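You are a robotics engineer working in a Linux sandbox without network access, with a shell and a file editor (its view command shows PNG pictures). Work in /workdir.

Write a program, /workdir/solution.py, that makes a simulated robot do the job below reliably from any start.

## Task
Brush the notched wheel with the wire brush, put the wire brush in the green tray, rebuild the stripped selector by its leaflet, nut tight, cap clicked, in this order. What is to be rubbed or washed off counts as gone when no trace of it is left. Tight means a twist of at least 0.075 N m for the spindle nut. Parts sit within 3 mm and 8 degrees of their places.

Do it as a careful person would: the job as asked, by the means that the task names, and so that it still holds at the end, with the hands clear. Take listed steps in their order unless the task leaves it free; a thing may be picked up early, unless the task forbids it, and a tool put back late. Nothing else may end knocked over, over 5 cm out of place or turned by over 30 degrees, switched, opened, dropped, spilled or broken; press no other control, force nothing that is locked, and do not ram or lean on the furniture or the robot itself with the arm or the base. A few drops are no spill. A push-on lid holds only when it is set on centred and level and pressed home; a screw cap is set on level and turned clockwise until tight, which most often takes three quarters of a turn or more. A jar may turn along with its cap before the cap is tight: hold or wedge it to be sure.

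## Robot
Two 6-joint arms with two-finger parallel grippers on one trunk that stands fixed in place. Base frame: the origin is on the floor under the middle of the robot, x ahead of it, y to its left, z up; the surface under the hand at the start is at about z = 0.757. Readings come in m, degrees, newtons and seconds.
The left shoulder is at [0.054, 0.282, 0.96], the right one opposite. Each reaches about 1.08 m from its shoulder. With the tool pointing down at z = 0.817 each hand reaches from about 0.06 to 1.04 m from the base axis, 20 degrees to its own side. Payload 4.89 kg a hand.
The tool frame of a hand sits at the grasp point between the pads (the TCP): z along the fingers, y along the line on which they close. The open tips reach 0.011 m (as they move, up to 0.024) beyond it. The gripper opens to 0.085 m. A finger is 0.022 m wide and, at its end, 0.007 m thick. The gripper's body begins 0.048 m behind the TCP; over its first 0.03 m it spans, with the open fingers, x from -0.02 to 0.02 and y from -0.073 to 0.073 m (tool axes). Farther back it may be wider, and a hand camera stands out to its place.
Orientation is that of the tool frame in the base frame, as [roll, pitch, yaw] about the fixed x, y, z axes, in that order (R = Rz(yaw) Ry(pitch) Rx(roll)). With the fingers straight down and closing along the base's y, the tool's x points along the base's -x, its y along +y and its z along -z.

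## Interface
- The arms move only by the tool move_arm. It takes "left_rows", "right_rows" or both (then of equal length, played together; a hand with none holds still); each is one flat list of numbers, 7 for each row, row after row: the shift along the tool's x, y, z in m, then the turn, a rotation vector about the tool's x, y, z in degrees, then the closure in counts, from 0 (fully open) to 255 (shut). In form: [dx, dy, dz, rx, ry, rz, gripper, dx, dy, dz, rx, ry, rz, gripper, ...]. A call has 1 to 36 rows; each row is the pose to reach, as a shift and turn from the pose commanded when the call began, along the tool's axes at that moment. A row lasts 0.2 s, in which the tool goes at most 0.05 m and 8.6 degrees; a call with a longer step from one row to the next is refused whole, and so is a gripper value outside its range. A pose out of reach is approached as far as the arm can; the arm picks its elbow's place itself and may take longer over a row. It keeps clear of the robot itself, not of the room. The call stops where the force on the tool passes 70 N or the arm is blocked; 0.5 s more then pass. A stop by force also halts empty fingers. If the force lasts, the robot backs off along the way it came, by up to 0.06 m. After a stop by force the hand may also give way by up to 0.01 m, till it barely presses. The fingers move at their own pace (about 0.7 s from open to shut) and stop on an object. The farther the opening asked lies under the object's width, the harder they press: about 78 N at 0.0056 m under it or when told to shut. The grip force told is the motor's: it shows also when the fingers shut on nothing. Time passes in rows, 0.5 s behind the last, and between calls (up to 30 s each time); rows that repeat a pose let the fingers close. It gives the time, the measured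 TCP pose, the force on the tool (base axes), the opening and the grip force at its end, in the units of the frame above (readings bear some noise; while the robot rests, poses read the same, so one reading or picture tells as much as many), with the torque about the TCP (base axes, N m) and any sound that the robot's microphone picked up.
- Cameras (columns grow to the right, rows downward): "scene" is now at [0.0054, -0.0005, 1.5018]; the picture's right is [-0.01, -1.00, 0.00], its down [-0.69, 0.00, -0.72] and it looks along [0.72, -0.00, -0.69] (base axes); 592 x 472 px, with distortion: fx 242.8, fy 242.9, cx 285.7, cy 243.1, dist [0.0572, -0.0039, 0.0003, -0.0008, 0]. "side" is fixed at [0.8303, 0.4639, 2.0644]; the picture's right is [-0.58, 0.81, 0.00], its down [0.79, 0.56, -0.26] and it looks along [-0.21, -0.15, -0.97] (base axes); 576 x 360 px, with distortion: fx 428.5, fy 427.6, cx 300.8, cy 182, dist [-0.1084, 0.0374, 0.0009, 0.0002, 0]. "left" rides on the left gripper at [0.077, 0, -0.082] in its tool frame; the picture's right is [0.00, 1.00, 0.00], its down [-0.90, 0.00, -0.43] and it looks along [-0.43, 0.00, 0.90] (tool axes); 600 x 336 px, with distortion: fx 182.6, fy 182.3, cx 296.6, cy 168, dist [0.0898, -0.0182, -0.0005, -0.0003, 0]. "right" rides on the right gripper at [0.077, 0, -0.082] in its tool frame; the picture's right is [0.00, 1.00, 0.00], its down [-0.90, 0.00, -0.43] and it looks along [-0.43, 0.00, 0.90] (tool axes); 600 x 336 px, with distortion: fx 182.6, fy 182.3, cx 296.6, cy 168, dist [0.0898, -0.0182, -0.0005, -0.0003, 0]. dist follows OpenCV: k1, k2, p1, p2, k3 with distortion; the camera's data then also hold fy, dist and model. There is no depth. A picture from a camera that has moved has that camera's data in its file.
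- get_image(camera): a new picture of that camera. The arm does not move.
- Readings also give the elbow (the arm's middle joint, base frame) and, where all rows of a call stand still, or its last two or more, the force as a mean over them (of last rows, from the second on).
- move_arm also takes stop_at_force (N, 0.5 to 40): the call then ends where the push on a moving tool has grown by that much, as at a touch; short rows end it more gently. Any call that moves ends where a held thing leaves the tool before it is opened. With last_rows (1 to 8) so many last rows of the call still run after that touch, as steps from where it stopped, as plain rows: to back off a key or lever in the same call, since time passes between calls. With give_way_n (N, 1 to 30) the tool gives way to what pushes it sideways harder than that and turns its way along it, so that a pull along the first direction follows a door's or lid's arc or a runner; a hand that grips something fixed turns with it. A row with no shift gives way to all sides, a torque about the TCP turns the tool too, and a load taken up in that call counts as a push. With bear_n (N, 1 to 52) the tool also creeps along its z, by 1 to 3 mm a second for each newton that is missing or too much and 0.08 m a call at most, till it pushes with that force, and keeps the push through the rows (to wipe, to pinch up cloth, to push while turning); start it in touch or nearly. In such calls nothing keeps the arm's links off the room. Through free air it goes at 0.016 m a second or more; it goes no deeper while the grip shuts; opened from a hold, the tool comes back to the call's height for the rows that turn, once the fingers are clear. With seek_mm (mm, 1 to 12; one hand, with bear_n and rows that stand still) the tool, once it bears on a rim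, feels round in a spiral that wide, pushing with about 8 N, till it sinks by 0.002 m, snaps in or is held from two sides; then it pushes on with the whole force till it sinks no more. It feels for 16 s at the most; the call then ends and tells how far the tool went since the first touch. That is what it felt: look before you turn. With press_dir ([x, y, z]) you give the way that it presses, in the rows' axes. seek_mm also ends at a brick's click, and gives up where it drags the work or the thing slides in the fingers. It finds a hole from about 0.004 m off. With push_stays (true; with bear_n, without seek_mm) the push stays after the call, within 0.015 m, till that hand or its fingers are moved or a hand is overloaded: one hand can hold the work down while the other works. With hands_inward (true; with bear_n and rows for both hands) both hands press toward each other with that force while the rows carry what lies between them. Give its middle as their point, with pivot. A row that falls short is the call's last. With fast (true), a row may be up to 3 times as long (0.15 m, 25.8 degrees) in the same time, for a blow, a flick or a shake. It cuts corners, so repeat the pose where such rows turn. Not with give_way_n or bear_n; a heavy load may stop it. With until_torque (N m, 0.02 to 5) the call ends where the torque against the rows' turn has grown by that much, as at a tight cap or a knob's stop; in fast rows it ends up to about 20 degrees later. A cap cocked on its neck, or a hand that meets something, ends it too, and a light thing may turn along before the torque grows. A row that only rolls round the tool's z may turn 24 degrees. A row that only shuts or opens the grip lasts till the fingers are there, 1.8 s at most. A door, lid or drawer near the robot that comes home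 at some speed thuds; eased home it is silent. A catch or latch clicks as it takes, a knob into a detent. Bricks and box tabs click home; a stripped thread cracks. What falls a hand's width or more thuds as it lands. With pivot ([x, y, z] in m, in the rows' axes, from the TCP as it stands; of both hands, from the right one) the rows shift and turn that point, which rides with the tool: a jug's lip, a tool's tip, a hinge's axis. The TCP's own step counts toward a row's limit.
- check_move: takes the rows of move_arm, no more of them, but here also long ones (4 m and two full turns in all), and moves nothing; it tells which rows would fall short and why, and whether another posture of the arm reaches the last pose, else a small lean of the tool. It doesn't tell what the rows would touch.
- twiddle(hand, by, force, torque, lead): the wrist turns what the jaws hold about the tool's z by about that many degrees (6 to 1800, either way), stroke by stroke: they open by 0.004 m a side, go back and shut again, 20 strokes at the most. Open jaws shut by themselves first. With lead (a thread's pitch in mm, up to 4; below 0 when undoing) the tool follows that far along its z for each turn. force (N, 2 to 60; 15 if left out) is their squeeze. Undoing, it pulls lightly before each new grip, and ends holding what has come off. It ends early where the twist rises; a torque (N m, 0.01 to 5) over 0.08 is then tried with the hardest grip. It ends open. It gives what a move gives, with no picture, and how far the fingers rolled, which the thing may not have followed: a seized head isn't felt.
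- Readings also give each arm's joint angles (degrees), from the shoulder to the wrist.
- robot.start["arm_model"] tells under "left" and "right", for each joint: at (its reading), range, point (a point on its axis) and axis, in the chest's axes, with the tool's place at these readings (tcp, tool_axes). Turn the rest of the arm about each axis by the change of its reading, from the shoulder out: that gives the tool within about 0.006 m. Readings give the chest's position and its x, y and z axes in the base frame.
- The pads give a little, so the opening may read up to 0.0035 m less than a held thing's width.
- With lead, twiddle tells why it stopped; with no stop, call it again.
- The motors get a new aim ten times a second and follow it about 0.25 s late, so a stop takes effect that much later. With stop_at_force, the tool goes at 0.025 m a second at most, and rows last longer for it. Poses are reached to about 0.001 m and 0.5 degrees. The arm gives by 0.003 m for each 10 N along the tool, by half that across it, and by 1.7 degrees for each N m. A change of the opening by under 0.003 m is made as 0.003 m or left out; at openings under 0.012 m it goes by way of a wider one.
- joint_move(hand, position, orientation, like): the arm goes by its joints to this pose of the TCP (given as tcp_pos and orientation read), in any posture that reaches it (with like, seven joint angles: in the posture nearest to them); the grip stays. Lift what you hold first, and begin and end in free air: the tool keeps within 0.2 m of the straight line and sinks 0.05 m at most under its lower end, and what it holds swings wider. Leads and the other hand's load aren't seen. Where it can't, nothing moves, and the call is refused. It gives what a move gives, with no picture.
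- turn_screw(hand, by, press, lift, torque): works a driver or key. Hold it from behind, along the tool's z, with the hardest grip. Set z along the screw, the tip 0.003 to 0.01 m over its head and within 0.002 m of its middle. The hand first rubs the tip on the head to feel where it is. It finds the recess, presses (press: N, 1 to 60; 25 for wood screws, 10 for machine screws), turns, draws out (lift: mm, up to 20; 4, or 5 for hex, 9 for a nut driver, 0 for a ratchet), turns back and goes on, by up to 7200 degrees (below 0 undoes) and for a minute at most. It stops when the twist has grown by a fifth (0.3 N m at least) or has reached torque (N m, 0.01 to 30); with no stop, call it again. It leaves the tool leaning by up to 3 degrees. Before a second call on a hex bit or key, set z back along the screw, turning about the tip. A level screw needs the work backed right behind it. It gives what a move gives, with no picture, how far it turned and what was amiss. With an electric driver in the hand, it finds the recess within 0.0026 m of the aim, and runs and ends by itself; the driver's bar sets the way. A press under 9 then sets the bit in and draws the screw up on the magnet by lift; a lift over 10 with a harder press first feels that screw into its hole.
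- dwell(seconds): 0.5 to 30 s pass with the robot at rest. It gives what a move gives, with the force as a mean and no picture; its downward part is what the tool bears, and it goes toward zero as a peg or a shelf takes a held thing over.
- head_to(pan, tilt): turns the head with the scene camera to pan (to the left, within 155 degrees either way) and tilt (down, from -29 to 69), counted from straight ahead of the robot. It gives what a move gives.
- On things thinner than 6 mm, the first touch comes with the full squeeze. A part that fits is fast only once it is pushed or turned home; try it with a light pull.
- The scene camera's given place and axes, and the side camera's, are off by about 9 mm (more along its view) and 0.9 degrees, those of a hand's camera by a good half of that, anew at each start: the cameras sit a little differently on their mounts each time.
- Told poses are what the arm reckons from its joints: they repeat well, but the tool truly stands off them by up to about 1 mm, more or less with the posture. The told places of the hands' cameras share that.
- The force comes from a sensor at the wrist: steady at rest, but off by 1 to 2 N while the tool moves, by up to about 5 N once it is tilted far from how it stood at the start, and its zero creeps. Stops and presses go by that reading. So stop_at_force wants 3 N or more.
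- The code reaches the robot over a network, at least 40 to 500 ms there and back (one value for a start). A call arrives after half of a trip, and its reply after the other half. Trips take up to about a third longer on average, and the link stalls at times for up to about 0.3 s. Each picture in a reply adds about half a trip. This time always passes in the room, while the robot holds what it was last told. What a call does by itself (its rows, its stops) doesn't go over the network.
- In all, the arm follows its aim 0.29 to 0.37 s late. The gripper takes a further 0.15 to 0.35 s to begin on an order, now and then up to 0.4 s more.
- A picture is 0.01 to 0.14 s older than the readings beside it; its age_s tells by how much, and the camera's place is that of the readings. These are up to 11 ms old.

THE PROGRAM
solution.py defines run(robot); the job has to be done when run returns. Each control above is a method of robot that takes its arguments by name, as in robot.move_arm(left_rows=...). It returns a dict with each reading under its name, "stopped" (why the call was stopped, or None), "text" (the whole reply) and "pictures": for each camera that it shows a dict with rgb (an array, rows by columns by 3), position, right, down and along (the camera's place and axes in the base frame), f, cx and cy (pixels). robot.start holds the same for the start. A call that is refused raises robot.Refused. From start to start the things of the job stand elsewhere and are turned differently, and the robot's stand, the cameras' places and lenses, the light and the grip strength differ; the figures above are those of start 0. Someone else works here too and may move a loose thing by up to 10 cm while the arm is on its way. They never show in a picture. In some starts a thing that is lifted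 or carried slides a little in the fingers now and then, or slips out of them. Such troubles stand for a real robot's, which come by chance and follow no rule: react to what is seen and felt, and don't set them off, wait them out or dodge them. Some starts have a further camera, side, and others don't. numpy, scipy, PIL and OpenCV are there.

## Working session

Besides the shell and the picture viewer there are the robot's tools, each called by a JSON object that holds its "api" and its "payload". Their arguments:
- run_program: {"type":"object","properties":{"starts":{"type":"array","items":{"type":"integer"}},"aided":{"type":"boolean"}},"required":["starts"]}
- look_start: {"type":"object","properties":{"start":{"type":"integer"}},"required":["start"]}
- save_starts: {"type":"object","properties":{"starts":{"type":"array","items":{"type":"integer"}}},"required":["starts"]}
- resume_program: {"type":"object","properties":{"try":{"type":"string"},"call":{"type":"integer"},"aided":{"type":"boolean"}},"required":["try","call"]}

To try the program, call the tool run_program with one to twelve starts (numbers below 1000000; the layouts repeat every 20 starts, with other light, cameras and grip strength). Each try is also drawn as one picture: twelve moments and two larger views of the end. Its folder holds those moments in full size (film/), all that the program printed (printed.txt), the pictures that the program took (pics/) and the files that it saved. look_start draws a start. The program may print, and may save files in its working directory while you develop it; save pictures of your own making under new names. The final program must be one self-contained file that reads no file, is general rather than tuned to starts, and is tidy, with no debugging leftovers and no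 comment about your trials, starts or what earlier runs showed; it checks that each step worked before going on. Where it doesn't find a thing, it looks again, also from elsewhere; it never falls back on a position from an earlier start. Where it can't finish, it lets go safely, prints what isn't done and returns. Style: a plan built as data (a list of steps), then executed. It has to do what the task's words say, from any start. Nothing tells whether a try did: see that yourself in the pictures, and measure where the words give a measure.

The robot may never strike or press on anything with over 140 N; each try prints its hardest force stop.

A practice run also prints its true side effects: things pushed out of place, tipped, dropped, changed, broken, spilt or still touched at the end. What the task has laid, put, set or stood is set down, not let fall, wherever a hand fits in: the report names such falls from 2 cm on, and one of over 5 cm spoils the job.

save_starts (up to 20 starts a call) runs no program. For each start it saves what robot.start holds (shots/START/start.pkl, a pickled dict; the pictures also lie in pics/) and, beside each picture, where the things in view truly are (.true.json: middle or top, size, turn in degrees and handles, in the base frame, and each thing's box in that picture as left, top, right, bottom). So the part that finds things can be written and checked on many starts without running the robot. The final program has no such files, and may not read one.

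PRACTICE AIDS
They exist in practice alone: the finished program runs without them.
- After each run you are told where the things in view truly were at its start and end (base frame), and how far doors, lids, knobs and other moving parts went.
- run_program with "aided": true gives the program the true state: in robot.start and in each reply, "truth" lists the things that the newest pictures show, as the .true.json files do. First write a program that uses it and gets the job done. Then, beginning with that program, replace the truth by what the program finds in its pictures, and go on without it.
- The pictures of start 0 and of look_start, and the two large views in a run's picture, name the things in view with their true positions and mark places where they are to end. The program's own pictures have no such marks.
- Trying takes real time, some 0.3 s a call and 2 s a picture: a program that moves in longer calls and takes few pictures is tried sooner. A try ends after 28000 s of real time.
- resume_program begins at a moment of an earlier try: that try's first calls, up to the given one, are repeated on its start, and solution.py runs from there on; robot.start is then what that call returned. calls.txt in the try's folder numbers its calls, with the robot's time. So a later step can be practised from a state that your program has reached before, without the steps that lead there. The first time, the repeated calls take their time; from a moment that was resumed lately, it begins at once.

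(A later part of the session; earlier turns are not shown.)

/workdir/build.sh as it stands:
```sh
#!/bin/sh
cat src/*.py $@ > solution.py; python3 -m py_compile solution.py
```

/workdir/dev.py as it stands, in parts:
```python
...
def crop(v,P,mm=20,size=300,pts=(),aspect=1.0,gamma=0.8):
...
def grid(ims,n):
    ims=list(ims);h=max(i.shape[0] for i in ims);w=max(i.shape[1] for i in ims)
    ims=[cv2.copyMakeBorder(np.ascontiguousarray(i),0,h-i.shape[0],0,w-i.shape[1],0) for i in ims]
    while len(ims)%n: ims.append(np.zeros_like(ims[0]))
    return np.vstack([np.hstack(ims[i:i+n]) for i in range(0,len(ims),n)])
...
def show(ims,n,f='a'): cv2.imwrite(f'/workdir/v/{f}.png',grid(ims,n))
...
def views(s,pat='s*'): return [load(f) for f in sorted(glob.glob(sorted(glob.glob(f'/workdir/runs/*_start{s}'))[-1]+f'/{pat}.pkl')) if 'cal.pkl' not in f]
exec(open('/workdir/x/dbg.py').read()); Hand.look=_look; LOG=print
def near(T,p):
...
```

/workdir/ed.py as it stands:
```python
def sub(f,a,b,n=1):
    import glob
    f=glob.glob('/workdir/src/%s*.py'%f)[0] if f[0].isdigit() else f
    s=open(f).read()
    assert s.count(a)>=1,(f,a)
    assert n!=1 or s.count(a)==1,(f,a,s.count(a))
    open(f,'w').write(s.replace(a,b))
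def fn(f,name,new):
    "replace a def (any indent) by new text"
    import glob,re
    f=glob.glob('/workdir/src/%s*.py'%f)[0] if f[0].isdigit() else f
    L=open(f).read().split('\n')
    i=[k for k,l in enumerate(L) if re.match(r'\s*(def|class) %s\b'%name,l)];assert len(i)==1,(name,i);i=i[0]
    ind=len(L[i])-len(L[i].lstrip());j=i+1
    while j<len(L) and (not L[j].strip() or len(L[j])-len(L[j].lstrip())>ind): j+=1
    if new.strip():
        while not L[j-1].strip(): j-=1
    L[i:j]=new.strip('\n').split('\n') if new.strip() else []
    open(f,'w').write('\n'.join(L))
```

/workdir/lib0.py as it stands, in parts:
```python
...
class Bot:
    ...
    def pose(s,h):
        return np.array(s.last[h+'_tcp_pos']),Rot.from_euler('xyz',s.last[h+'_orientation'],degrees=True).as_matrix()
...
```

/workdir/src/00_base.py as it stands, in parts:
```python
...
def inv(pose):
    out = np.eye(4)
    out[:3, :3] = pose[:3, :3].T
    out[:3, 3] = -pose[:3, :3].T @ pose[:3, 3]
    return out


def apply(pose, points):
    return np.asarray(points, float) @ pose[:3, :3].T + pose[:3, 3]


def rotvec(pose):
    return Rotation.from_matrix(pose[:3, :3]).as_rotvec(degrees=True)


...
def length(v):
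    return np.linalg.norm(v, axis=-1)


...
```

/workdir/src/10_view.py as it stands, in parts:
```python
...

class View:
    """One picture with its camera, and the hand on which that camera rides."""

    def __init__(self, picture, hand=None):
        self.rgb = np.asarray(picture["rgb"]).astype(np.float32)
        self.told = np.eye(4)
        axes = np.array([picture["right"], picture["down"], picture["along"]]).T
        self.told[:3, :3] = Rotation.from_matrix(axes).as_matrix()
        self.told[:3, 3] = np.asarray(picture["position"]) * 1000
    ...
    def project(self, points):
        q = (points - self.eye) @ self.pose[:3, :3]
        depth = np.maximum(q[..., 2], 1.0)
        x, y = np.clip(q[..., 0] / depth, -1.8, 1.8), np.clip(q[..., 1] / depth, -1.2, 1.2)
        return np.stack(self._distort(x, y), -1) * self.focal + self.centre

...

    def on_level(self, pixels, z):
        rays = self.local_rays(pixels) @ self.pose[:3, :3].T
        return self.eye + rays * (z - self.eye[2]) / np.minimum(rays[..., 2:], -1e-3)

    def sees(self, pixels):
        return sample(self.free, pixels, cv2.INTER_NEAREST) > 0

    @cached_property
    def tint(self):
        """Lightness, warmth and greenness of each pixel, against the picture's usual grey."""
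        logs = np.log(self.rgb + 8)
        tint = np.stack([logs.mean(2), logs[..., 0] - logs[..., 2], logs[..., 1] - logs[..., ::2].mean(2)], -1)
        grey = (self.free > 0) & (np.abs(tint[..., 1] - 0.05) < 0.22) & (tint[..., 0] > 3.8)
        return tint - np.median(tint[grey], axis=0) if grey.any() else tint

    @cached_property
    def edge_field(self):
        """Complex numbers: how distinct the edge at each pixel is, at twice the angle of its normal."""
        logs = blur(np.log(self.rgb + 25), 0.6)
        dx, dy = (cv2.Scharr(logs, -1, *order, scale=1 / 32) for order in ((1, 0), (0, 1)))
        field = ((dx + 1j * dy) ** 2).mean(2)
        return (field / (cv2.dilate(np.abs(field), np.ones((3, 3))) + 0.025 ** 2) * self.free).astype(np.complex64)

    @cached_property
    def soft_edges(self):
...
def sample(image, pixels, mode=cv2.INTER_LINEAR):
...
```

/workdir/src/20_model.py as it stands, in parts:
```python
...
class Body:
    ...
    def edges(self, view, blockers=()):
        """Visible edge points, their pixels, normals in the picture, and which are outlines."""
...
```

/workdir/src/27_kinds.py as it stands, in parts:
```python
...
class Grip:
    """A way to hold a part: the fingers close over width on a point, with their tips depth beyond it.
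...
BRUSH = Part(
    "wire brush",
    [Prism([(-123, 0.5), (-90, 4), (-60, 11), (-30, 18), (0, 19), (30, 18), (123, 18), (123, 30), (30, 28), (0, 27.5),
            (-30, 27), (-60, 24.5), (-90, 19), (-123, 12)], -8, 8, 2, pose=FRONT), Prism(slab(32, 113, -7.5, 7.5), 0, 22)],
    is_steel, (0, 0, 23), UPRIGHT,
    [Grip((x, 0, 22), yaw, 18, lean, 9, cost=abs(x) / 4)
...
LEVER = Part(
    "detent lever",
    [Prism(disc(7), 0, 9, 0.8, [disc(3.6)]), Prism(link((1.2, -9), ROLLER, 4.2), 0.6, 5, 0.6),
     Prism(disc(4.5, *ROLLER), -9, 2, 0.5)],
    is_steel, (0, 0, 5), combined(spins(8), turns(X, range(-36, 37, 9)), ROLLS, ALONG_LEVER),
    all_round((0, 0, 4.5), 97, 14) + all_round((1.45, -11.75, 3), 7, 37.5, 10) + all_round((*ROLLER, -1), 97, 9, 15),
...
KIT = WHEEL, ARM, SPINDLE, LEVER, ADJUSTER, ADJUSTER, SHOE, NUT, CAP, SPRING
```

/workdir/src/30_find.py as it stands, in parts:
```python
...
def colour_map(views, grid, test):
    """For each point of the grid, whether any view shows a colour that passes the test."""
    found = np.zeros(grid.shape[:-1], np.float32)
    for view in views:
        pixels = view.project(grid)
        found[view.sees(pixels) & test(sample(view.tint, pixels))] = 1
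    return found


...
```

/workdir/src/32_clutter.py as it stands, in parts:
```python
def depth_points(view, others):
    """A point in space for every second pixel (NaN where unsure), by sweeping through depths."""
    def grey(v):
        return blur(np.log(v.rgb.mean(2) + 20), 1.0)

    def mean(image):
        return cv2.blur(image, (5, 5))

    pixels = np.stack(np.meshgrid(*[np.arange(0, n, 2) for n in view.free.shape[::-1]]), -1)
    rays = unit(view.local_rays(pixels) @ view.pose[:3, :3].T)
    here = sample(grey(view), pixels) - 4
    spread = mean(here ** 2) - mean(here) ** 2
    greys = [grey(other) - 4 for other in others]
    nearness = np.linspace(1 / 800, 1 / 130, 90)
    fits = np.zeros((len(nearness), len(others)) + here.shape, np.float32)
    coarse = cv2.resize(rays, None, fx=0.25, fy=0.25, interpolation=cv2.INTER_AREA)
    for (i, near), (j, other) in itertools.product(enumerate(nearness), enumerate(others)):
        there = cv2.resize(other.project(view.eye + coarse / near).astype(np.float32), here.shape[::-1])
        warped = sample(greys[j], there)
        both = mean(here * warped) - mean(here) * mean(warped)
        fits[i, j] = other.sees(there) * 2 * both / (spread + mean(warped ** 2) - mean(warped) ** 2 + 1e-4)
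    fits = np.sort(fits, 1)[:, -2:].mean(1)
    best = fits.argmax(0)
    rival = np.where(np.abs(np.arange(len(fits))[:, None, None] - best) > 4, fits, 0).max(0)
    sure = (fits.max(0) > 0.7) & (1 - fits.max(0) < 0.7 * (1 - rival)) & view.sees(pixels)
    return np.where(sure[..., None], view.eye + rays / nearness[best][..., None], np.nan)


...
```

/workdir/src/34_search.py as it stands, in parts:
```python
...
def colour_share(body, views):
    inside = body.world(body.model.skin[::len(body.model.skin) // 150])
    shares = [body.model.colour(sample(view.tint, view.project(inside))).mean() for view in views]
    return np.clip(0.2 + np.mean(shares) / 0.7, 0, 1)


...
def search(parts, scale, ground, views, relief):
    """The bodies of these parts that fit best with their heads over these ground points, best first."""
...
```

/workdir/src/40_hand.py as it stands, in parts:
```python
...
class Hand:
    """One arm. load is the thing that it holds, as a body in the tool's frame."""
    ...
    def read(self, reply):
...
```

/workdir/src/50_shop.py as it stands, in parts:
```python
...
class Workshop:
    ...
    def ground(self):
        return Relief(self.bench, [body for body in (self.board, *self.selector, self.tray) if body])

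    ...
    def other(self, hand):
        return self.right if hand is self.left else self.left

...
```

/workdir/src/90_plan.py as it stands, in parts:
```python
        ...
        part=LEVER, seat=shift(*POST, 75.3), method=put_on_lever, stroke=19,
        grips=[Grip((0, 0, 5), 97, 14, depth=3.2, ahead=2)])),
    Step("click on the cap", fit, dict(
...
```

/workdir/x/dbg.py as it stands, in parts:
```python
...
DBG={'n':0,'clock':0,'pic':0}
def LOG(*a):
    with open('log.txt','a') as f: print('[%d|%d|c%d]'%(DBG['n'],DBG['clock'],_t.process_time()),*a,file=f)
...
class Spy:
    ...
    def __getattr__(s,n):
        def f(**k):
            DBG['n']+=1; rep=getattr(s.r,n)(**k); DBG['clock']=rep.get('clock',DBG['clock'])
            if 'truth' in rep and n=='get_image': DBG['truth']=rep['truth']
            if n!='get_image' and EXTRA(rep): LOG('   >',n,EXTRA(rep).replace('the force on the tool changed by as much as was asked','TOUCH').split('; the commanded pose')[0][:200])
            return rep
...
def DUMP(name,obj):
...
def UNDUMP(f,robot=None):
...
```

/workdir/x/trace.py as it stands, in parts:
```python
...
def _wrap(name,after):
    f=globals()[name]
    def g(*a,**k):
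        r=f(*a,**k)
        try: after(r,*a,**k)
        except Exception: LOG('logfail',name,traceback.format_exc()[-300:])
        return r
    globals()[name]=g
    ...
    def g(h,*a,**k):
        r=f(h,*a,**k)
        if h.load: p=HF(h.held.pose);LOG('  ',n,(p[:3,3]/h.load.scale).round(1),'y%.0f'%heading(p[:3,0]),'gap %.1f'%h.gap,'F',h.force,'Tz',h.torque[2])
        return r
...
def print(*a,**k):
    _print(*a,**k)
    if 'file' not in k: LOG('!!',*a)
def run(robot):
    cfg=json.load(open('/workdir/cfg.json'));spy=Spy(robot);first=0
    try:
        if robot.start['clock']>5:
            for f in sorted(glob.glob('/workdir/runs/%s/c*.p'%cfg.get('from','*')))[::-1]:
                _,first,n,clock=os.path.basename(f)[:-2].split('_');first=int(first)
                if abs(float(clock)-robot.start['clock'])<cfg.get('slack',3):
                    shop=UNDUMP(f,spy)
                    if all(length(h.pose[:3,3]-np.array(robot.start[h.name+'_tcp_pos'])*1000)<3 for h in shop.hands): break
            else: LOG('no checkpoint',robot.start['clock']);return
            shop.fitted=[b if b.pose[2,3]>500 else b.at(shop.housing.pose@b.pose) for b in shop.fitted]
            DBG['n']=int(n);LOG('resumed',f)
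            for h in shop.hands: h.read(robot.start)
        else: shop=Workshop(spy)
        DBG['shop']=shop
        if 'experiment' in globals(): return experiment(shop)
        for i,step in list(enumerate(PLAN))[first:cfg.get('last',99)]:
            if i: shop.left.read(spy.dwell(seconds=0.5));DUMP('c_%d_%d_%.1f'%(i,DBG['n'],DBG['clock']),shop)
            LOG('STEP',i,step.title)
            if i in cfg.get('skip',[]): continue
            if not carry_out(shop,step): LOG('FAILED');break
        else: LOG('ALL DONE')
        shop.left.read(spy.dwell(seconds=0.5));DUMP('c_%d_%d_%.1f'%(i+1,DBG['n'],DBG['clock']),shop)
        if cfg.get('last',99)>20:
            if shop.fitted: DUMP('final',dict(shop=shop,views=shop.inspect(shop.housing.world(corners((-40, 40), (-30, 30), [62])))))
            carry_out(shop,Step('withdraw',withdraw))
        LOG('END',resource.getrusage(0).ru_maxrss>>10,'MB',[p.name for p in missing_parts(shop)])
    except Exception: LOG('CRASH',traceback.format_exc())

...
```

```bash
cd /workdir; W=330 ./lg 024_start5 | grep -v 'hold \[0. 0. 0.\]\| rate \|housing moved' | sed 's/np.float64//g' | awk '!/STATE/ || (++n%2==1)' | head -120
```

```text
[585|0|c0] resumed /workdir/runs/021_start5/c_8_585_1323.6.p
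[586|1324|c0] STEP 8 turn the wheel back to its middle notch
[587|1325|c0] STEP 9 put on the spring
[588|1332|c1] !! put on the spring: the left hand was held up
[598|1342|c2] confirm spring L1.36 [-301.2 30.5 -2.3] y102 t0 was spring L1.35 [-301. 30.5 -2.3] y101 t0
[598|1342|c3] pick left spring L1.36 [-301.2 30.5 -2.3] y102 t0 grip (0, 0, 9) 180 0.0 -3 open 20 cost 47 tilt 0
[604|1356|c3] gap 11.6 of 11.9
[607|1360|c3] true-held [-0.2 -0. -0.6] tilt 21 dyaw -2 
[613|1369|c4] STATE h-102 whee 0,1,75 y-10 t0 | arm -1,-21,35 y-3 t0 | spin 0,1,57 y-8 t0 | spri -34,57,123 y-61 t1 | nut 0,1,87 y6 t0
[619|1379|c4] touch [-43.7 26.5 88.7] y-31 gap 11.6 F [-0.1 0.4 0.1] Tz 0.02
[620|1395|c4] > move_arm the left tool went since the first touch: [-0.0005, 0.0008, 0.0] | stopped in row 3 (left hand): it sank and bears again, or is held from two sides
[620|1395|c4] bear [-44.2 26.3 62.3] y-32 gap 11.6 F [0. 0.9 -0.4] Tz 0.02
[631|1409|c5] SEAT spring L1.15 [0.2 0. -0.4] [-0. 2. -0.] [(-1.6), (-10.0)]
[632|1412|c5] STEP 10 put on the detent lever
[642|1427|c6] confirm lever L1.68 [-300.4 -68.4 -2.8] y-146 t18 was lever L1.79 [-300.6 -68.3 -2.9] y-146 t18
[642|1427|c7] plan_move cost 38 to lever L1.68 [-28.3 -217.7 0. ] y53 t0 tool tilt 0
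[642|1427|c7] pick left lever L1.68 [-300.4 -68.4 -2.8] y-146 t18 grip (3.2, -26, -1) 277 0 0 open 16 cost 38 tilt 18
[648|1441|c7] gap 8.4 of 8.3
[650|1447|c7] > move_arm stopped in row 19 (left hand): the held thing left the tool
[650|1447|c7] !! put on the detent lever: the detent lever slipped from the fingers
[660|1461|c16] search lever L0.47 [-112.6 -207.9 -3.9] y-95 t93
[660|1461|c16] confirm None was lever L0.00 [-99.3 -188. 0.5] y91 t5
[682|1501|c20] search lever L0.75 [-36.4 -161.5 -3.4] y174 t89
[731|1579|c26] search lever L0.79 [-37. -161.8 -3.7] y178 t88 | cap 0.55 t90
[740|1593|c29] search lever L0.22 [224.6 -245.2 -0.4] y-151 t93 | lever 0.22 t0
[748|1605|c32] search spring L0.45 [302.5 -26.4 -4.7] y-92 t91 | lever 0.40 t90
[757|1621|c35] search lever L0.45 [-65.7 50.5 4.1] y-17 t94
[807|1703|c42] search lever L0.68 [-37.4 -162. -3.4] y175 t89
[816|1717|c45] search lever L0.27 [228.4 -240.2 -1.4] y-23 t96
[825|1730|c48] search lever L0.21 [146.6 -269.1 -0.9] y46 t2 | lever 0.19 t90
[836|1748|c51] search lever L0.52 [6.6 154.6 -1.7] y123 t81
[845|1762|c53] search lever L0.52 [295.8 -118.3 4.4] y-118 t93
[855|1780|c56] search lever L0.49 [-110.9 -287.6 -3.7] y-119 t98
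[866|1800|c60] search cap L0.63 [-396.6 -101. -3.1] y-92 t89 | lever 0.63 t90
[875|1819|c62] search lever L0.44 [296.1 -32.6 4.2] y-113 t93 | spring 0.44 t90
[875|1819|c62] !! put on the detent lever: the detent lever is not to be found
[898|1863|c66] search lever L0.77 [-37. -161.6 -4. ] y174 t89
[910|1880|c69] search lever L0.45 [-1.6 133. 2.7] y78 t85
[959|1959|c76] search lever L0.78 [-37. -161.6 -3.9] y-179 t88 | cap 0.56 t90
[968|1973|c78] search lever L0.22 [229.9 -240.8 -3.2] y7 t18 | lever 0.22 t90 | spring 0.21 t90
[976|1985|c81] search lever L0.45 [296.2 -56.5 1.1] y90 t90 | spring 0.38 t90
[986|2003|c83] search lever L0.62 [-194.4 -226.7 -2.4] y-142 t85
[996|2023|c86] search lever L0.45 [-67.4 50.8 4.2] y-29 t95 | cap 0.36 t90
[1005|2037|c88] search spring L0.42 [302.4 -12.2 -4.1] y-90 t91 | lever 0.37 t90
[1055|2114|c95] search lever L0.69 [-37.3 -161.8 -3.9] y175 t89
[1064|2128|c98] search lever L0.25 [231.1 -241.2 -1. ] y173 t85
[1075|2150|c101] search lever L0.65 [-455.1 -106.7 -2.1] y172 t90 | nut 0.54 t90
[1086|2173|c105] search lever L0.63 [6.9 152.5 -1.4] y133 t80 | nut 0.57 t90
[1095|2188|c107] search lever L0.21 [122.5 -263.5 2.4] y-102 t90 | cap 0.19 t90
[1104|2201|c110] search lever L0.46 [296.1 -117.3 5. ] y177 t96
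[1112|2213|c113] search spring L0.41 [302.6 -8.9 -4.5] y-92 t90 | lever 0.37 t90
[1122|2231|c115] search lever L0.38 [-134.6 -277. -1.3] y76 t92 | spring 0.36 t90 | cap 0.36 t90
[1122|2231|c115] !! put on the detent lever: the detent lever is not to be found
[1144|2268|c118] search lever L0.55 [-37.1 -161. -3.2] y-160 t94 | cap 0.54 t90
[1155|2286|c121] search lever L0.33 [-56. 140.2 -2.6] y-7 t19 | lever 0.28 t180
[1165|2303|c124] search lever L0.54 [-1.1 143.8 -3.3] y69 t95 | nut 0.53 t90
[1214|2384|c130] search lever L0.79 [-36.9 -161.8 -3.6] y180 t88 | cap 0.56 t90
[1223|2397|c132] search lever L0.22 [233. -239.3 -2.9] y-8 t17 | spring 0.21 t90 | nut 0.20 t90
[1231|2408|c135] search nut L0.43 [300.6 -69.3 -4.6] y-93 t91 | lever 0.40 t90
[1240|2422|c137] search lever L0.38 [278.4 49.6 3.4] y-1 t90
[1249|2439|c139] search lever L0.62 [-202.6 -264.2 -0.6] y-127 t94
[1259|2457|c142] search lever L0.44 [296. 25.9 -0.2] y-87 t90 | spring 0.37 t90
[1309|2535|c149] search lever L0.71 [-37.4 -161.8 -4. ] y178 t88
[1318|2549|c151] search lever L0.26 [228.5 -243.2 -3.3] y-22 t92
[1329|2566|c154] search lever L0.59 [7. 163.3 -2.3] y126 t80
[1338|2581|c157] search lever L0.23 [134.6 -257.2 0.9] y-77 t94 | lever 0.20 t0
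[1349|2602|c160] search lever L0.70 [-435.8 -119.3 5.8] y90 t94 | cap 0.63 t90
[1358|2619|c163] search lever L0.47 [295.8 -117.3 4.7] y-155 t95
[1366|2632|c165] search lever L0.50 [296. -42. -0.9] y-99 t92 | spring 0.48 t90
[1377|2652|c168] search lever L0.53 [-406.5 -93.4 -0.6] y-72 t81 | lever 0.48 t0
[1386|2665|c170] search lever L0.50 [-112.6 -293.7 -3. ] y-105 t94 | cap 0.37 t90
[1386|2665|c170] !! put on the detent lever: the detent lever is not to be found
[1408|2702|c174] search lever L0.78 [-36.8 -161.8 -3.7] y-177 t87
[1419|2721|c177] search lever L0.37 [-50.7 145.9 1.4] y25 t86
[1469|2801|c182] search lever L0.66 [-36.2 -161.7 -4.5] y-179 t87 | cap 0.54 t90
[1478|2814|c184] search lever L0.25 [232.7 -238.7 -3.1] y-1 t18 | nut 0.22 t90
[1487|2827|c187] search lever L0.49 [296.2 7.5 4.7] y141 t94
[1495|2839|c190] search lever L0.41 [296.1 -53.4 0.9] y75 t92 | spring 0.38 t90
[1503|2851|c192] search lever L0.46 [278.2 49.5 3.9] y-4 t90
[1511|2862|c195] search spring L0.50 [302.5 -15.2 -4.7] y-91 t91 | lever 0.49 t90
[1523|2885|c197] search lever L0.63 [-267.7 50.1 3.2] y-156 t83
[1532|2899|c200] search lever L0.59 [-202.3 -252.2 -0.6] y-125 t94
[1581|2968|c206] search lever L0.68 [-37.5 -160.8 -2.3] y-66 t94 | cap 0.55 t90
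[1590|2981|c209] search lever L0.24 [232.1 -240.4 0.4] y-109 t86
[1599|2995|c211] search lever L0.20 [125.2 -248.1 -0.7] y-110 t87 | lever 0.18 t180
[1609|3011|c214] search lever L0.61 [6.9 161.7 -1.9] y136 t79
[1620|3033|c216] search nut L0.71 [-440.3 -125.4 -2.9] y-98 t89 | lever 0.55 t90
[1630|3053|c219] search nut L0.38 [300.4 -86.4 -4. ] y-91 t92 | lever 0.33 t90
[1630|3053|c219] !! put on the detent lever: the detent lever is not to be found
[1630|3053|c219] FAILED
[1641|3074|c220] END 371 MB ['detent lever']
```

```bash
cd /workdir && cat > t2.py <<'E'
exec(open('dev.py').read())
R='runs/024_start5/'
ims=[]
for n in (731,807):
    d=UNDUMP(R+'s%04d.p'%n);shop=d['shop'];vs=d['views'];g=shop.ground()
    print([t for t in vs[0].truth if t['name']=='detent lever'])
    r=search([LEVER],shop.scale,d['ground'],vs,g);b=r[0];print(b.likeness,b.middle,b.pose[:3,:3])
    ims+=[crop(v,b.middle,27,180,pts) for v in vs for pts in([],[b.edges(v)[0][::2]])]
show(ims,8)
E
python3 t2.py
```

```text
[{'name': 'detent lever', 'centre': [0.604, -0.005, 0.769], 'size': [0.014, 0.034, 0.017], 'yaw': 67.0, 'tilt': 90, 'foot_top_z': [0.758, 0.779]}]
0.7856665399543427 [604.64  -5.43 769.26] [[ 0.05 -0.37  0.93]
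 [ 0.21 -0.9  -0.37]
 [ 0.98  0.22  0.03]]
[{'name': 'detent lever', 'centre': [0.604, -0.005, 0.769], 'size': [0.014, 0.034, 0.017], 'yaw': 67.0, 'tilt': 90, 'foot_top_z': [0.758, 0.779]}]
0.6752033115496476 [604.43  -5.07 769.58] [[ 0.08 -0.34  0.94]
 [ 0.26 -0.9  -0.35]
 [ 0.96  0.27  0.02]]
```

View /workdir/v/a.png

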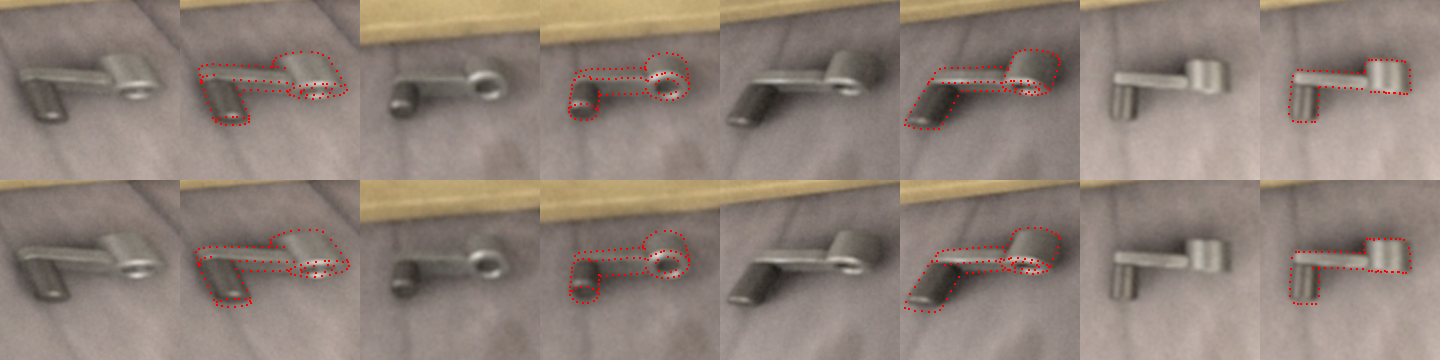

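```bash
cd /workdir
cat > t.py <<'E'
from ed import *
sub('32','''    fits = np.zeros((len(nearness), len(others)) + here.shape, np.float32)
''','')
s=open('src/32_clutter.py').read()
i,j=s.index('    for (i, near), (j, other)'),s.index('    sure = ')
open('src/32_clutter.py','w').write(s[:i]+'''
    def match(near, other, image):
        there = cv2.resize(other.project(view.eye + coarse / near).astype(np.float32), here.shape[::-1])
        warped = sample(image, there)
        both = mean(here * warped) - mean(here) * mean(warped)
        return other.sees(there) * (2 * both) / (spread + mean(warped ** 2) - mean(warped) ** 2 + 1e-4)

    fits = np.array([np.sort([match(near, *pair) for pair in zip(others, greys)], 0)[-2:].mean(0) for near in nearness])
    best = fits.argmax(0).astype(np.int8)
    rival = fits.max(0, initial=0, where=np.abs(np.arange(len(fits), dtype=np.int8)[:, None, None] - best) > 4)
'''+s[j:])
s=open('src/10_view.py').read()
i,j=s.index('    @cached_property\n    def tint'),s.index('    @cached_property\n    def edge_field')
open('src/10_view.py','w').write(s[:i]+'''    @cached_property
    def usual_grey(self):
        tint = tint_of(self.rgb[self.free > 0][::7])
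        grey = (np.abs(tint[:, 1] - 0.05) < 0.22) & (tint[:, 0] > 3.8)
        return np.median(tint[grey] if grey.any() else tint, axis=0)

    def tint(self, pixels):
        return tint_of(sample(self.rgb, pixels)) - self.usual_grey

'''+s[j:])
sub('10','class View:','''def tint_of(rgb):
    """Lightness, warmth and greenness."""
    logs = np.log(rgb + 8)
    return np.stack([logs.mean(-1), logs[..., 0] - logs[..., 2], logs[..., 1] - logs[..., ::2].mean(-1)], -1)


class View:''')
sub('30','sample(view.tint, pixels)','view.tint(pixels)')
sub('34','sample(view.tint, view.project(inside))','view.tint(view.project(inside))')
sub('90','grips=[Grip((0, 0, 5), 97, 14, depth=3.2, ahead=2)])','grips=[Grip((0, 0, 5), 97, 14, lean, depth=3, ahead=2) for lean in (-18, 0, 18)])')
sub('x/dbg.py',"            DBG['n']+=1;","            if DBG['n']>DBG.get('cap',1e9): raise RuntimeError('call cap')\n            DBG['n']+=1;")
sub('x/trace.py',"            LOG('STEP',i,step.title)\n","            LOG('STEP',i,step.title);DBG['cap']=DBG['n']+cfg.get('cap',250)*(1.6 if i in(1,2) else 1)\n")
open('x/trace.py','a').write('''
_go=Hand.go
def _go2(h,*g,**k):
    try: return _go(h,*g,**k)
    except Trouble:
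        if not h.lost_load: LOG('  GO miss',(h.pose-g[-1])[:3,3],rotvec(inv(g[-1])@h.pose),'at',h.pose[:3,3],h.reply[h.name+'_joint angles'],h.force)
        raise
Hand.go=_go2
_wrap('find_lumps',lambda r,views,relief,grid,prisms:DUMP('l%04d'%DBG['n'],dict(shop=DBG['shop'],views=views,corners=grid[[0,0,-1],[0,-1,0]])))
''')
E
python3 t.py && ./build.sh x/dbg.py x/trace.py && echo '{"last":2}' > cfg.json; df -h /workdir | tail -1; du -sh runs; free -m; (while true; do free -m | awk 'NR==2{print $3}'; sleep 5; done > /tmp/mem.txt 2>&1 &) 
```

```text
/dev/vda        252G  3.4G   78G   5% /
1.9G	runs
               total        used        free      shared  buff/cache   available
Mem:            3984         355        3219          13         641        3629
Swap:              0           0           0
```

{"api": "run_program", "payload": {"starts": [3,8,10,16,17,19], "aided": true}}

```text
start 3: the program ran to its end; ended at 472 s after 258 calls; force stops 0; side effects: none; picture: runs/025_start3/film.png
truly, at the start (base frame, m): wire brush middle [0.928, -0.037, 0.771], turned 17.0 degrees; notched wheel middle [0.735, 0.131, 0.782], turned 90.0 degrees; green tray top [0.693, -0.242, 0.761], turned -77.0 degrees; shift arm middle [0.583, 0.364, 0.769], turned -173.0 degrees; selector spindle middle [0.742, 0.055, 0.797], turned -90.0 degrees; lever spring middle [0.797, 0.45, 0.764], turned -85.0 degrees; detent lever middle [0.581, 0.241, 0.765], turned -160.0 degrees; brass shoe middle [0.63, 0.26, 0.771], turned 89.0 degrees; cable adjuster middle [0.638, 0.06, 0.771], turned 0.0 degrees; cable adjuster middle [0.637, -0.001, 0.771], turned 0.0 degrees; spindle nut middle [0.671, 0.335, 0.77], turned 129.0 degrees; black pivot cap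 middle [0.691, 0.421, 0.771], turned -155.0 degrees; green tray middle [0.693, -0.242, 0.764], turned -77.0 degrees; selector parts board middle [0.69, 0.245, 0.771], turned -90.0 degrees; selector housing middle [0.734, 0.254, 0.809], turned -90.0 degrees; piston middle [0.599, -0.465, 0.787], turned -60.0 degrees
truly, at the end (base frame, m): wire brush middle [0.928, -0.037, 0.771], turned 17.0 degrees; notched wheel middle [0.735, 0.131, 0.782], turned 90.0 degrees; green tray top [0.693, -0.242, 0.761], turned -77.0 degrees; shift arm middle [0.583, 0.364, 0.769], turned -173.0 degrees; selector spindle middle [0.742, 0.055, 0.797], turned -90.0 degrees; lever spring middle [0.797, 0.45, 0.764], turned -85.0 degrees; detent lever middle [0.581, 0.241, 0.765], turned -160.0 degrees; brass shoe middle [0.63, 0.26, 0.771], turned 89.0 degrees; cable adjuster middle [0.638, 0.06, 0.771], turned 0.0 degrees; cable adjuster middle [0.637, -0.001, 0.771], turned 0.0 degrees; black pivot cap middle [0.691, 0.421, 0.771], turned -155.0 degrees; selector wheel middle [0.958, 0.465, 0.803], turned to 0.0 degrees (shut -36.0, open 36.0); gear selector middle [0.963, 0.466, 0.785], turned -70.0 degrees; roller lever middle [0.961, 0.511, 0.81], turned to 0.0 degrees (shut 0.0, open 18.0); selector housing middle [0.734, 0.254, 0.809], turned -90.0 degrees; selector parts board middle [0.69, 0.245, 0.771], turned -90.0 degrees
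truly, parts that move: roller lever turns from 0 (shut) to 18 (open) degrees: 0 at the start, 0 to 0 on the way, 0 at the end; selector wheel turns from -36 (shut) to 36 (open) degrees: 0 at the start, 0 to 0 on the way, 0 at the end; degreaser spray trigger turns from 0 (shut) to 20 (open) degrees: -0 at the start, -0 to -0 on the way, -0 at the end; lever roller turns from 0 (shut) to 360 (open) degrees: 0 at the start, 0 to 0 on the way, 0 at the end

start 8: the program ran to its end; ended at 394 s after 224 calls; force stops 0; side effects: none; picture: runs/025_start8/film.png
truly, at the start (base frame, m): wire brush middle [0.792, 0.027, 0.781], turned 78.0 degrees; notched wheel middle [0.575, 0.127, 0.789], turned 1.0 degrees; green tray top [0.556, -0.259, 0.77], turned -81.0 degrees; shift arm middle [0.47, 0.031, 0.779], turned -18.0 degrees; selector spindle middle [0.641, 0.053, 0.807], turned -87.0 degrees; lever spring middle [0.65, 0.38, 0.781], turned 97.0 degrees; detent lever middle [0.469, 0.217, 0.775], turned -45.0 degrees; brass shoe middle [0.571, 0.447, 0.78], turned -89.0 degrees; cable adjuster middle [0.533, 0.051, 0.78], turned 3.0 degrees; cable adjuster middle [0.537, -0.013, 0.78], turned 3.0 degrees; spindle nut middle [0.553, 0.326, 0.779], turned -169.0 degrees; black pivot cap middle [0.508, 0.433, 0.78], turned -148.0 degrees; green tray middle [0.556, -0.259, 0.773], turned -81.0 degrees; selector housing middle [0.619, 0.258, 0.819], turned -87.0 degrees; selector wheel middle [0.829, 0.481, 0.813], turned to 0.0 degrees (shut -36.0, open 36.0); roller lever middle [0.829, 0.528, 0.82], turned to 0.1 degrees (shut 0.0, open 18.0)
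truly, at the end (base frame, m): wire brush middle [0.792, 0.027, 0.781], turned 78.0 degrees; notched wheel middle [0.575, 0.127, 0.789], turned 1.0 degrees; green tray top [0.556, -0.259, 0.77], turned -81.0 degrees; shift arm middle [0.47, 0.031, 0.779], turned -18.0 degrees; selector spindle middle [0.641, 0.053, 0.807], turned -87.0 degrees; detent lever middle [0.469, 0.217, 0.775], turned -45.0 degrees; brass shoe middle [0.571, 0.447, 0.78], turned -89.0 degrees; cable adjuster middle [0.533, 0.051, 0.78], turned 3.0 degrees; cable adjuster middle [0.537, -0.013, 0.78], turned 3.0 degrees; selector parts board middle [0.575, 0.245, 0.78], turned -87.0 degrees; selector housing middle [0.619, 0.258, 0.819], turned -87.0 degrees; piston middle [0.528, -0.469, 0.794], turned -57.0 degrees; green tray middle [0.556, -0.259, 0.773], turned -81.0 degrees; stator plate middle [0.519, -0.555, 0.777], turned -77.0 degrees; domed hub cap middle [0.902, 0.173, 0.804], turned -87.0 degrees; grease tin lid middle [0.469, -0.803, 0.812], turned -87.0 degrees
truly, parts that move: selector wheel turns from -36 (shut) to 36 (open) degrees: 0 at the start, 0 to 0 on the way, 0 at the end; roller lever turns from 0 (shut) to 18 (open) degrees: 0.1 at the start, 0.1 to 0.1 on the way, 0.1 at the end; degreaser spray trigger turns from 0 (shut) to 20 (open) degrees: -0 at the start, -0 to -0 on the way, -0 at the end; lever roller turns from 0 (shut) to 360 (open) degrees: 0.1 at the start, 0.1 to 0.1 on the way, 0.1 at the end

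start 10: the program ran to its end; ended at 468 s after 270 calls; force stops 0; side effects: none; picture: runs/025_start10/film.png
truly, at the start (base frame, m): wire brush middle [0.991, -0.273, 0.782], turned 165.0 degrees; notched wheel middle [0.835, -0.07, 0.791], turned 170.0 degrees; green tray top [0.752, -0.44, 0.771], turned -74.0 degrees; shift arm middle [0.781, -0.239, 0.786], turned -81.0 degrees; selector spindle middle [0.802, -0.132, 0.808], turned -93.0 degrees; lever spring middle [0.716, -0.038, 0.783], turned -132.0 degrees; detent lever middle [0.766, 0.355, 0.782], turned -116.0 degrees; brass shoe middle [0.708, 0.025, 0.781], turned -93.0 degrees; cable adjuster middle [0.695, -0.122, 0.782], turned -3.0 degrees; cable adjuster middle [0.692, -0.185, 0.782], turned -3.0 degrees; spindle nut middle [0.81, 0.206, 0.781], turned 5.0 degrees; black pivot cap middle [0.844, 0.267, 0.781], turned -169.0 degrees; green tray middle [0.752, -0.44, 0.774], turned -74.0 degrees; selector parts board middle [0.758, 0.065, 0.781], turned -93.0 degrees; selector housing middle [0.803, 0.072, 0.82], turned -93.0 degrees; piston middle [0.631, -0.64, 0.798], turned -63.0 degrees
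truly, at the end (base frame, m): wire brush middle [0.991, -0.273, 0.782], turned 165.0 degrees; notched wheel middle [0.835, -0.07, 0.791], turned 170.0 degrees; green tray top [0.752, -0.44, 0.771], turned -74.0 degrees; shift arm middle [0.781, -0.239, 0.786], turned -81.0 degrees; selector spindle middle [0.802, -0.132, 0.808], turned -93.0 degrees; detent lever middle [0.766, 0.355, 0.782], turned -116.0 degrees; cable adjuster middle [0.695, -0.122, 0.782], turned -3.0 degrees; cable adjuster middle [0.692, -0.185, 0.782], turned -3.0 degrees; spindle nut middle [0.81, 0.206, 0.781], turned 5.0 degrees; black pivot cap middle [0.844, 0.267, 0.781], turned -169.0 degrees; selector housing middle [0.803, 0.072, 0.82], turned -93.0 degrees; selector parts board middle [0.758, 0.065, 0.781], turned -93.0 degrees; domed hub cap middle [1.076, -0.051, 0.807], turned -93.0 degrees; flywheel side crankcase middle [1.057, 0.015, 0.798], turned -93.0 degrees; steel strap middle [1.138, -0.07, 0.787], turned -54.0 degrees; selector wheel middle [1.037, 0.271, 0.812], turned to 0.0 degrees (shut -36.0, open 36.0)
truly, parts that move: roller lever turns from 0 (shut) to 18 (open) degrees: 0 at the start, 0 to 0 on the way, 0 at the end; selector wheel turns from -36 (shut) to 36 (open) degrees: 0 at the start, 0 to 0 on the way, 0 at the end; degreaser spray trigger turns from 0 (shut) to 20 (open) degrees: -0 at the start, -0 to -0 on the way, -0 at the end; lever roller turns from 0 (shut) to 360 (open) degrees: 0.1 at the start, 0.1 to 0.1 on the way, 0.1 at the end

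start 16: the program ran to its end; ended at 425 s after 257 calls; force stops 0; side effects: none; picture: runs/025_start16/film.png
truly, at the start (base frame, m): wire brush middle [0.817, -0.23, 0.777], turned 56.0 degrees; notched wheel middle [0.626, -0.053, 0.784], turned -180.0 degrees; green tray top [0.586, -0.397, 0.766], turned -83.0 degrees; shift arm middle [0.539, -0.051, 0.78], turned -33.0 degrees; selector spindle middle [0.689, -0.11, 0.803], turned -93.0 degrees; lever spring middle [0.733, 0.308, 0.777], turned 141.0 degrees; detent lever middle [0.542, 0.155, 0.768], turned 179.0 degrees; brass shoe middle [0.55, 0.362, 0.771], turned 177.0 degrees; cable adjuster middle [0.582, -0.099, 0.776], turned -3.0 degrees; cable adjuster middle [0.578, -0.162, 0.776], turned -3.0 degrees; spindle nut middle [0.686, 0.229, 0.775], turned 134.0 degrees; black pivot cap middle [0.647, 0.254, 0.776], turned 48.0 degrees; selector housing middle [0.692, 0.096, 0.815], turned -93.0 degrees; selector parts board middle [0.646, 0.089, 0.776], turned -93.0 degrees; green tray middle [0.586, -0.397, 0.769], turned -83.0 degrees; selector wheel middle [0.925, 0.294, 0.813], turned to 0.0 degrees (shut -36.0, open 36.0)
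truly, at the end (base frame, m): wire brush middle [0.817, -0.23, 0.777], turned 56.0 degrees; notched wheel middle [0.626, -0.053, 0.784], turned -180.0 degrees; green tray top [0.586, -0.397, 0.766], turned -83.0 degrees; shift arm middle [0.539, -0.051, 0.78], turned -33.0 degrees; selector spindle middle [0.689, -0.11, 0.803], turned -93.0 degrees; lever spring middle [0.733, 0.308, 0.777], turned 141.0 degrees; detent lever middle [0.542, 0.155, 0.768], turned 179.0 degrees; brass shoe middle [0.55, 0.362, 0.771], turned 177.0 degrees; cable adjuster middle [0.582, -0.099, 0.776], turned -3.0 degrees; cable adjuster middle [0.578, -0.162, 0.776], turned -3.0 degrees; spindle nut middle [0.686, 0.229, 0.775], turned 134.0 degrees; black pivot cap middle [0.647, 0.254, 0.776], turned 48.0 degrees; selector wheel middle [0.925, 0.294, 0.813], turned to 0.0 degrees (shut -36.0, open 36.0); roller lever middle [0.932, 0.344, 0.82], turned to 0.1 degrees (shut 0.0, open 18.0); selector housing middle [0.692, 0.096, 0.815], turned -93.0 degrees; gear selector middle [0.931, 0.295, 0.793], turned -73.0 degrees
truly, parts that move: selector wheel turns from -36 (shut) to 36 (open) degrees: 0 at the start, 0 to 0 on the way, 0 at the end; roller lever turns from 0 (shut) to 18 (open) degrees: 0.1 at the start, 0.1 to 0.1 on the way, 0.1 at the end; lever roller turns from 0 (shut) to 360 (open) degrees: 0.2 at the start, 0.2 to 0.2 on the way, 0.2 at the end

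start 17: the program ran to its end; ended at 452 s after 249 calls; force stops 0; side effects: none; picture: runs/025_start17/film.png
truly, at the start (base frame, m): wire brush middle [0.928, -0.044, 0.776], turned 172.0 degrees; notched wheel middle [0.734, 0.125, 0.787], turned 91.0 degrees; green tray top [0.705, -0.275, 0.766], turned -62.0 degrees; shift arm middle [0.678, 0.428, 0.78], turned 173.0 degrees; selector spindle middle [0.743, 0.049, 0.802], turned -89.0 degrees; lever spring middle [0.612, 0.45, 0.777], turned 0.0 degrees; detent lever middle [0.803, 0.153, 0.768], turned -176.0 degrees; brass shoe middle [0.787, 0.507, 0.768], turned -91.0 degrees; cable adjuster middle [0.639, 0.052, 0.776], turned 1.0 degrees; cable adjuster middle [0.64, -0.01, 0.776], turned 1.0 degrees; spindle nut middle [0.694, 0.347, 0.775], turned -77.0 degrees; black pivot cap middle [0.749, 0.409, 0.776], turned 78.0 degrees; selector housing middle [0.73, 0.247, 0.813], turned -89.0 degrees; selector parts board middle [0.687, 0.237, 0.776], turned -89.0 degrees; green tray middle [0.705, -0.275, 0.769], turned -62.0 degrees
truly, at the end (base frame, m): 
truly, parts that move: roller lever turns from 0 (shut) to 18 (open) degrees: 0 at the start, 0 to 0 on the way, 0 at the end; selector wheel turns from -36 (shut) to 36 (open) degrees: 0 at the start, 0 to 0 on the way, 0 at the end; lever roller turns from 0 (shut) to 360 (open) degrees: 0 at the start, 0 to 0 on the way, 0 at the end

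start 19: the program ran to its end; ended at 410 s after 238 calls; force stops 0; side effects: none; picture: runs/025_start19/film.png
truly, at the start (base frame, m): wire brush middle [0.927, 0.032, 0.765], turned 87.0 degrees; notched wheel middle [0.756, 0.165, 0.775], turned -88.0 degrees; green tray top [0.722, -0.23, 0.754], turned -94.0 degrees; shift arm middle [0.544, 0.375, 0.762], turned -154.0 degrees; selector spindle middle [0.74, 0.087, 0.79], turned -85.0 degrees; lever spring middle [0.59, 0.479, 0.765], turned -13.0 degrees; detent lever middle [0.536, 0.514, 0.755], turned -71.0 degrees; brass shoe middle [0.596, 0.514, 0.764], turned -86.0 degrees; cable adjuster middle [0.636, 0.082, 0.764], turned 5.0 degrees; cable adjuster middle [0.641, 0.02, 0.764], turned 5.0 degrees; spindle nut middle [0.642, 0.411, 0.763], turned 42.0 degrees; black pivot cap middle [0.682, 0.559, 0.764], turned -97.0 degrees; green tray middle [0.722, -0.23, 0.757], turned -94.0 degrees; selector housing middle [0.713, 0.284, 0.802], turned -85.0 degrees; selector parts board middle [0.67, 0.271, 0.764], turned -85.0 degrees
truly, at the end (base frame, m): wire brush middle [0.927, 0.032, 0.765], turned 87.0 degrees; notched wheel middle [0.756, 0.165, 0.775], turned -88.0 degrees; green tray top [0.722, -0.23, 0.754], turned -94.0 degrees; shift arm middle [0.544, 0.375, 0.762], turned -154.0 degrees; selector spindle middle [0.74, 0.087, 0.79], turned -85.0 degrees; detent lever middle [0.536, 0.514, 0.755], turned -71.0 degrees; brass shoe middle [0.596, 0.514, 0.764], turned -86.0 degrees; cable adjuster middle [0.636, 0.082, 0.764], turned 5.0 degrees; cable adjuster middle [0.641, 0.02, 0.764], turned 5.0 degrees; green tray middle [0.722, -0.23, 0.757],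 turned -94.0 degrees; domed hub cap middle [1.001, 0.202, 0.789], turned -85.0 degrees; rubber clog middle [1.007, -0.316, 0.784], turned -90.0 degrees; selector housing middle [0.713, 0.284, 0.802], turned -85.0 degrees; selector parts board middle [0.67, 0.271, 0.764], turned -85.0 degrees; steel strap middle [1.065, 0.194, 0.769], turned -46.0 degrees; flywheel side crankcase middle [0.973, 0.265, 0.779], turned -85.0 degrees
truly, parts that move: roller lever turns from 0 (shut) to 18 (open) degrees: 0.1 at the start, 0.1 to 0.1 on the way, 0.1 at the end; selector wheel turns from -36 (shut) to 36 (open) degrees: 0 at the start, 0 to 0 on the way, 0 at the end; degreaser spray trigger turns from 0 (shut) to 20 (open) degrees: -0 at the start, -0 to -0 on the way, -0 at the end; lever roller turns from 0 (shut) to 360 (open) degrees: 0.2 at the start, 0.2 to 0.2 on the way, 0.2 at the end
```

```bash
cd /workdir; sort -n /tmp/mem.txt | tail -1; for d in runs/025*; do grep -h '!!\|END\|CRASH\|GO miss' $d/log.txt | cut -c1-200; done
```

```text
2311
[270|468|c107] END 368 MB []
[257|425|c112] END 376 MB ['cable adjuster']
[249|452|c92] END 365 MB []
[238|410|c130] END 373 MB ['shift arm', 'lever spring']
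[258|471|c118] END 378 MB ['shift arm', 'lever spring']
[224|394|c120] END 370 MB ['shift arm']
```

```bash
cd /workdir
cat >> dev.py <<'E'
def TT(views):
    o=[]
    for v in views:
        for t in v.truth or []:
            if 'centre' in t and 'size' in t and not any(t['name']==u['name'] and length(np.subtract(t['centre'],u['centre']))<.005 for u in o): t['c']=np.array(t['centre'])*1000;o.append(t)
    return o
PARTS={p.name.split()[-1]:p for p in (*KIT,BRUSH)}
def tpart(t): return PARTS.get(t['name'].split()[-1]) if t['name'] not in('domed hub cap','roller lever','selector wheel') else None
E
cat > ev.py <<'E'
exec(open('dev.py').read())
for R in sorted(sum([glob.glob('runs/'+a) for a in sys.argv[1:]],[])):
    L={int(l[1:].split('|')[0]):l for l in open(R+'/log.txt') if ' search ' in l};o=[]
    for f in sorted(glob.glob(R+'/s0*.p')):
        n=int(f[-6:-2]);d=UNDUMP(f);T=[t for t in TT(d['views']) if tpart(t)];g=d['ground']
        m=re.search(r'search (\w+) L([\d.]+) \[(.*?)\]',L[n])
        if not m: continue
        p=apply(d['shop'].housing.pose,np.array(m[3].split(),float))
        t=min(T,key=lambda t:length((g-t['c'])[:,:2]).min(),default=None)
        if t is None or length((g-t['c'])[:,:2]).min()>12: o.append('(%s %s)'%(m[1][:4],m[2]))
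        else:
            nm=t['name'].split()[-1];e=length(p-t['c'])
            o.append('%s %s'%(m[1][:4],m[2])+('' if nm==m[1] and e<1.8 else ' **%d is %s e%.1f n%d**'%(n,nm,e,len(g))))
    print(R[5:],', '.join(o))
E
python3 ev.py '025*'; for d in runs/025*; do grep -h 'along' $d/log.txt | awk '{printf "%s/%s ",$4,$NF}'; echo; done
```

```text
025_start10 arm 1.54 **113 is arm e1.9 n863**, (leve 0.36), adju 1.25, adju 1.28, whee 1.42, spri 1.18 **157 is spring e2.8 n245**, shoe 1.39, (leve 0.26), cap 1.61, leve 1.19, nut 1.02, (cap 0.14), (cap 0.11), (nut 0.55), (nut 0.41), (spri 0.31), (spri 0.30)
025_start16 (arm 0.65), adju 1.53, whee 1.92, arm 1.77, leve 1.27, nut 1.00, cap 1.64, spri 1.23, shoe 1.16, (cap 0.45), (spri 0.15), (cap 0.40), (cap 0.09), (nut 0.21), (spri 0.31), (nut 0.63)
025_start17 adju 1.38, adju 1.05, (leve 0.40), leve 1.30, nut 1.27, cap 1.74, arm 1.56, spri 1.22, shoe 1.18, whee 1.57, (spri 0.12), (spri 0.54), (cap 0.54), (spri 0.07)
025_start19 (arm 0.68), adju 1.26, adju 1.41, whee 1.79, arm 0.68 **147 is arm e2.2 n399**, nut 1.15, shoe 1.64 **163 is spring e35.3 n252**, leve 1.01, cap 1.54, (leve 0.21), (arm 0.36), (leve 0.20), (arm 0.63), (cap 0.14), (leve 0.38)
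025_start3 adju 1.43, adju 1.36, (leve 0.41), whee 1.57, shoe 1.51, nut 1.26, arm 0.80 **169 is arm e5.3 n359**, cap 1.52, spri 0.76, leve 1.29, (arm 0.46), (arm 0.36), (cap 0.19), (arm 0.68), (arm 0.44), (arm 0.57)
025_start8 adju 1.56, arm 0.81, adju 1.46, whee 1.85, leve 1.58, nut 1.32, spri 1.33, cap 1.60, shoe 1.67, (arm 0.52), (arm 0.52), (arm 0.62), (arm 0.25)
L1.50/1.09 L0.06/0.04 L0.65/0.57 L0.33/0.30 L1.45/0.85 
L2.22/1.35 L1.35/1.22 L0.32/0.28 L0.07/0.06 L2.10/1.22 
L1.27/1.25 L1.40/1.23 L1.99/1.18 L1.05/0.99 L1.96/0.97 
L1.92/1.29 L1.25/1.14 L0.76/0.61 L0.21/0.08 L1.29/0.92 
L1.39/1.35 L1.85/1.24 L0.83/0.72 L0.05/0.04 L1.90/1.33 
L1.23/1.21 L1.28/0.94 L0.12/0.12 L0.98/0.97 L1.22/1.04 
```

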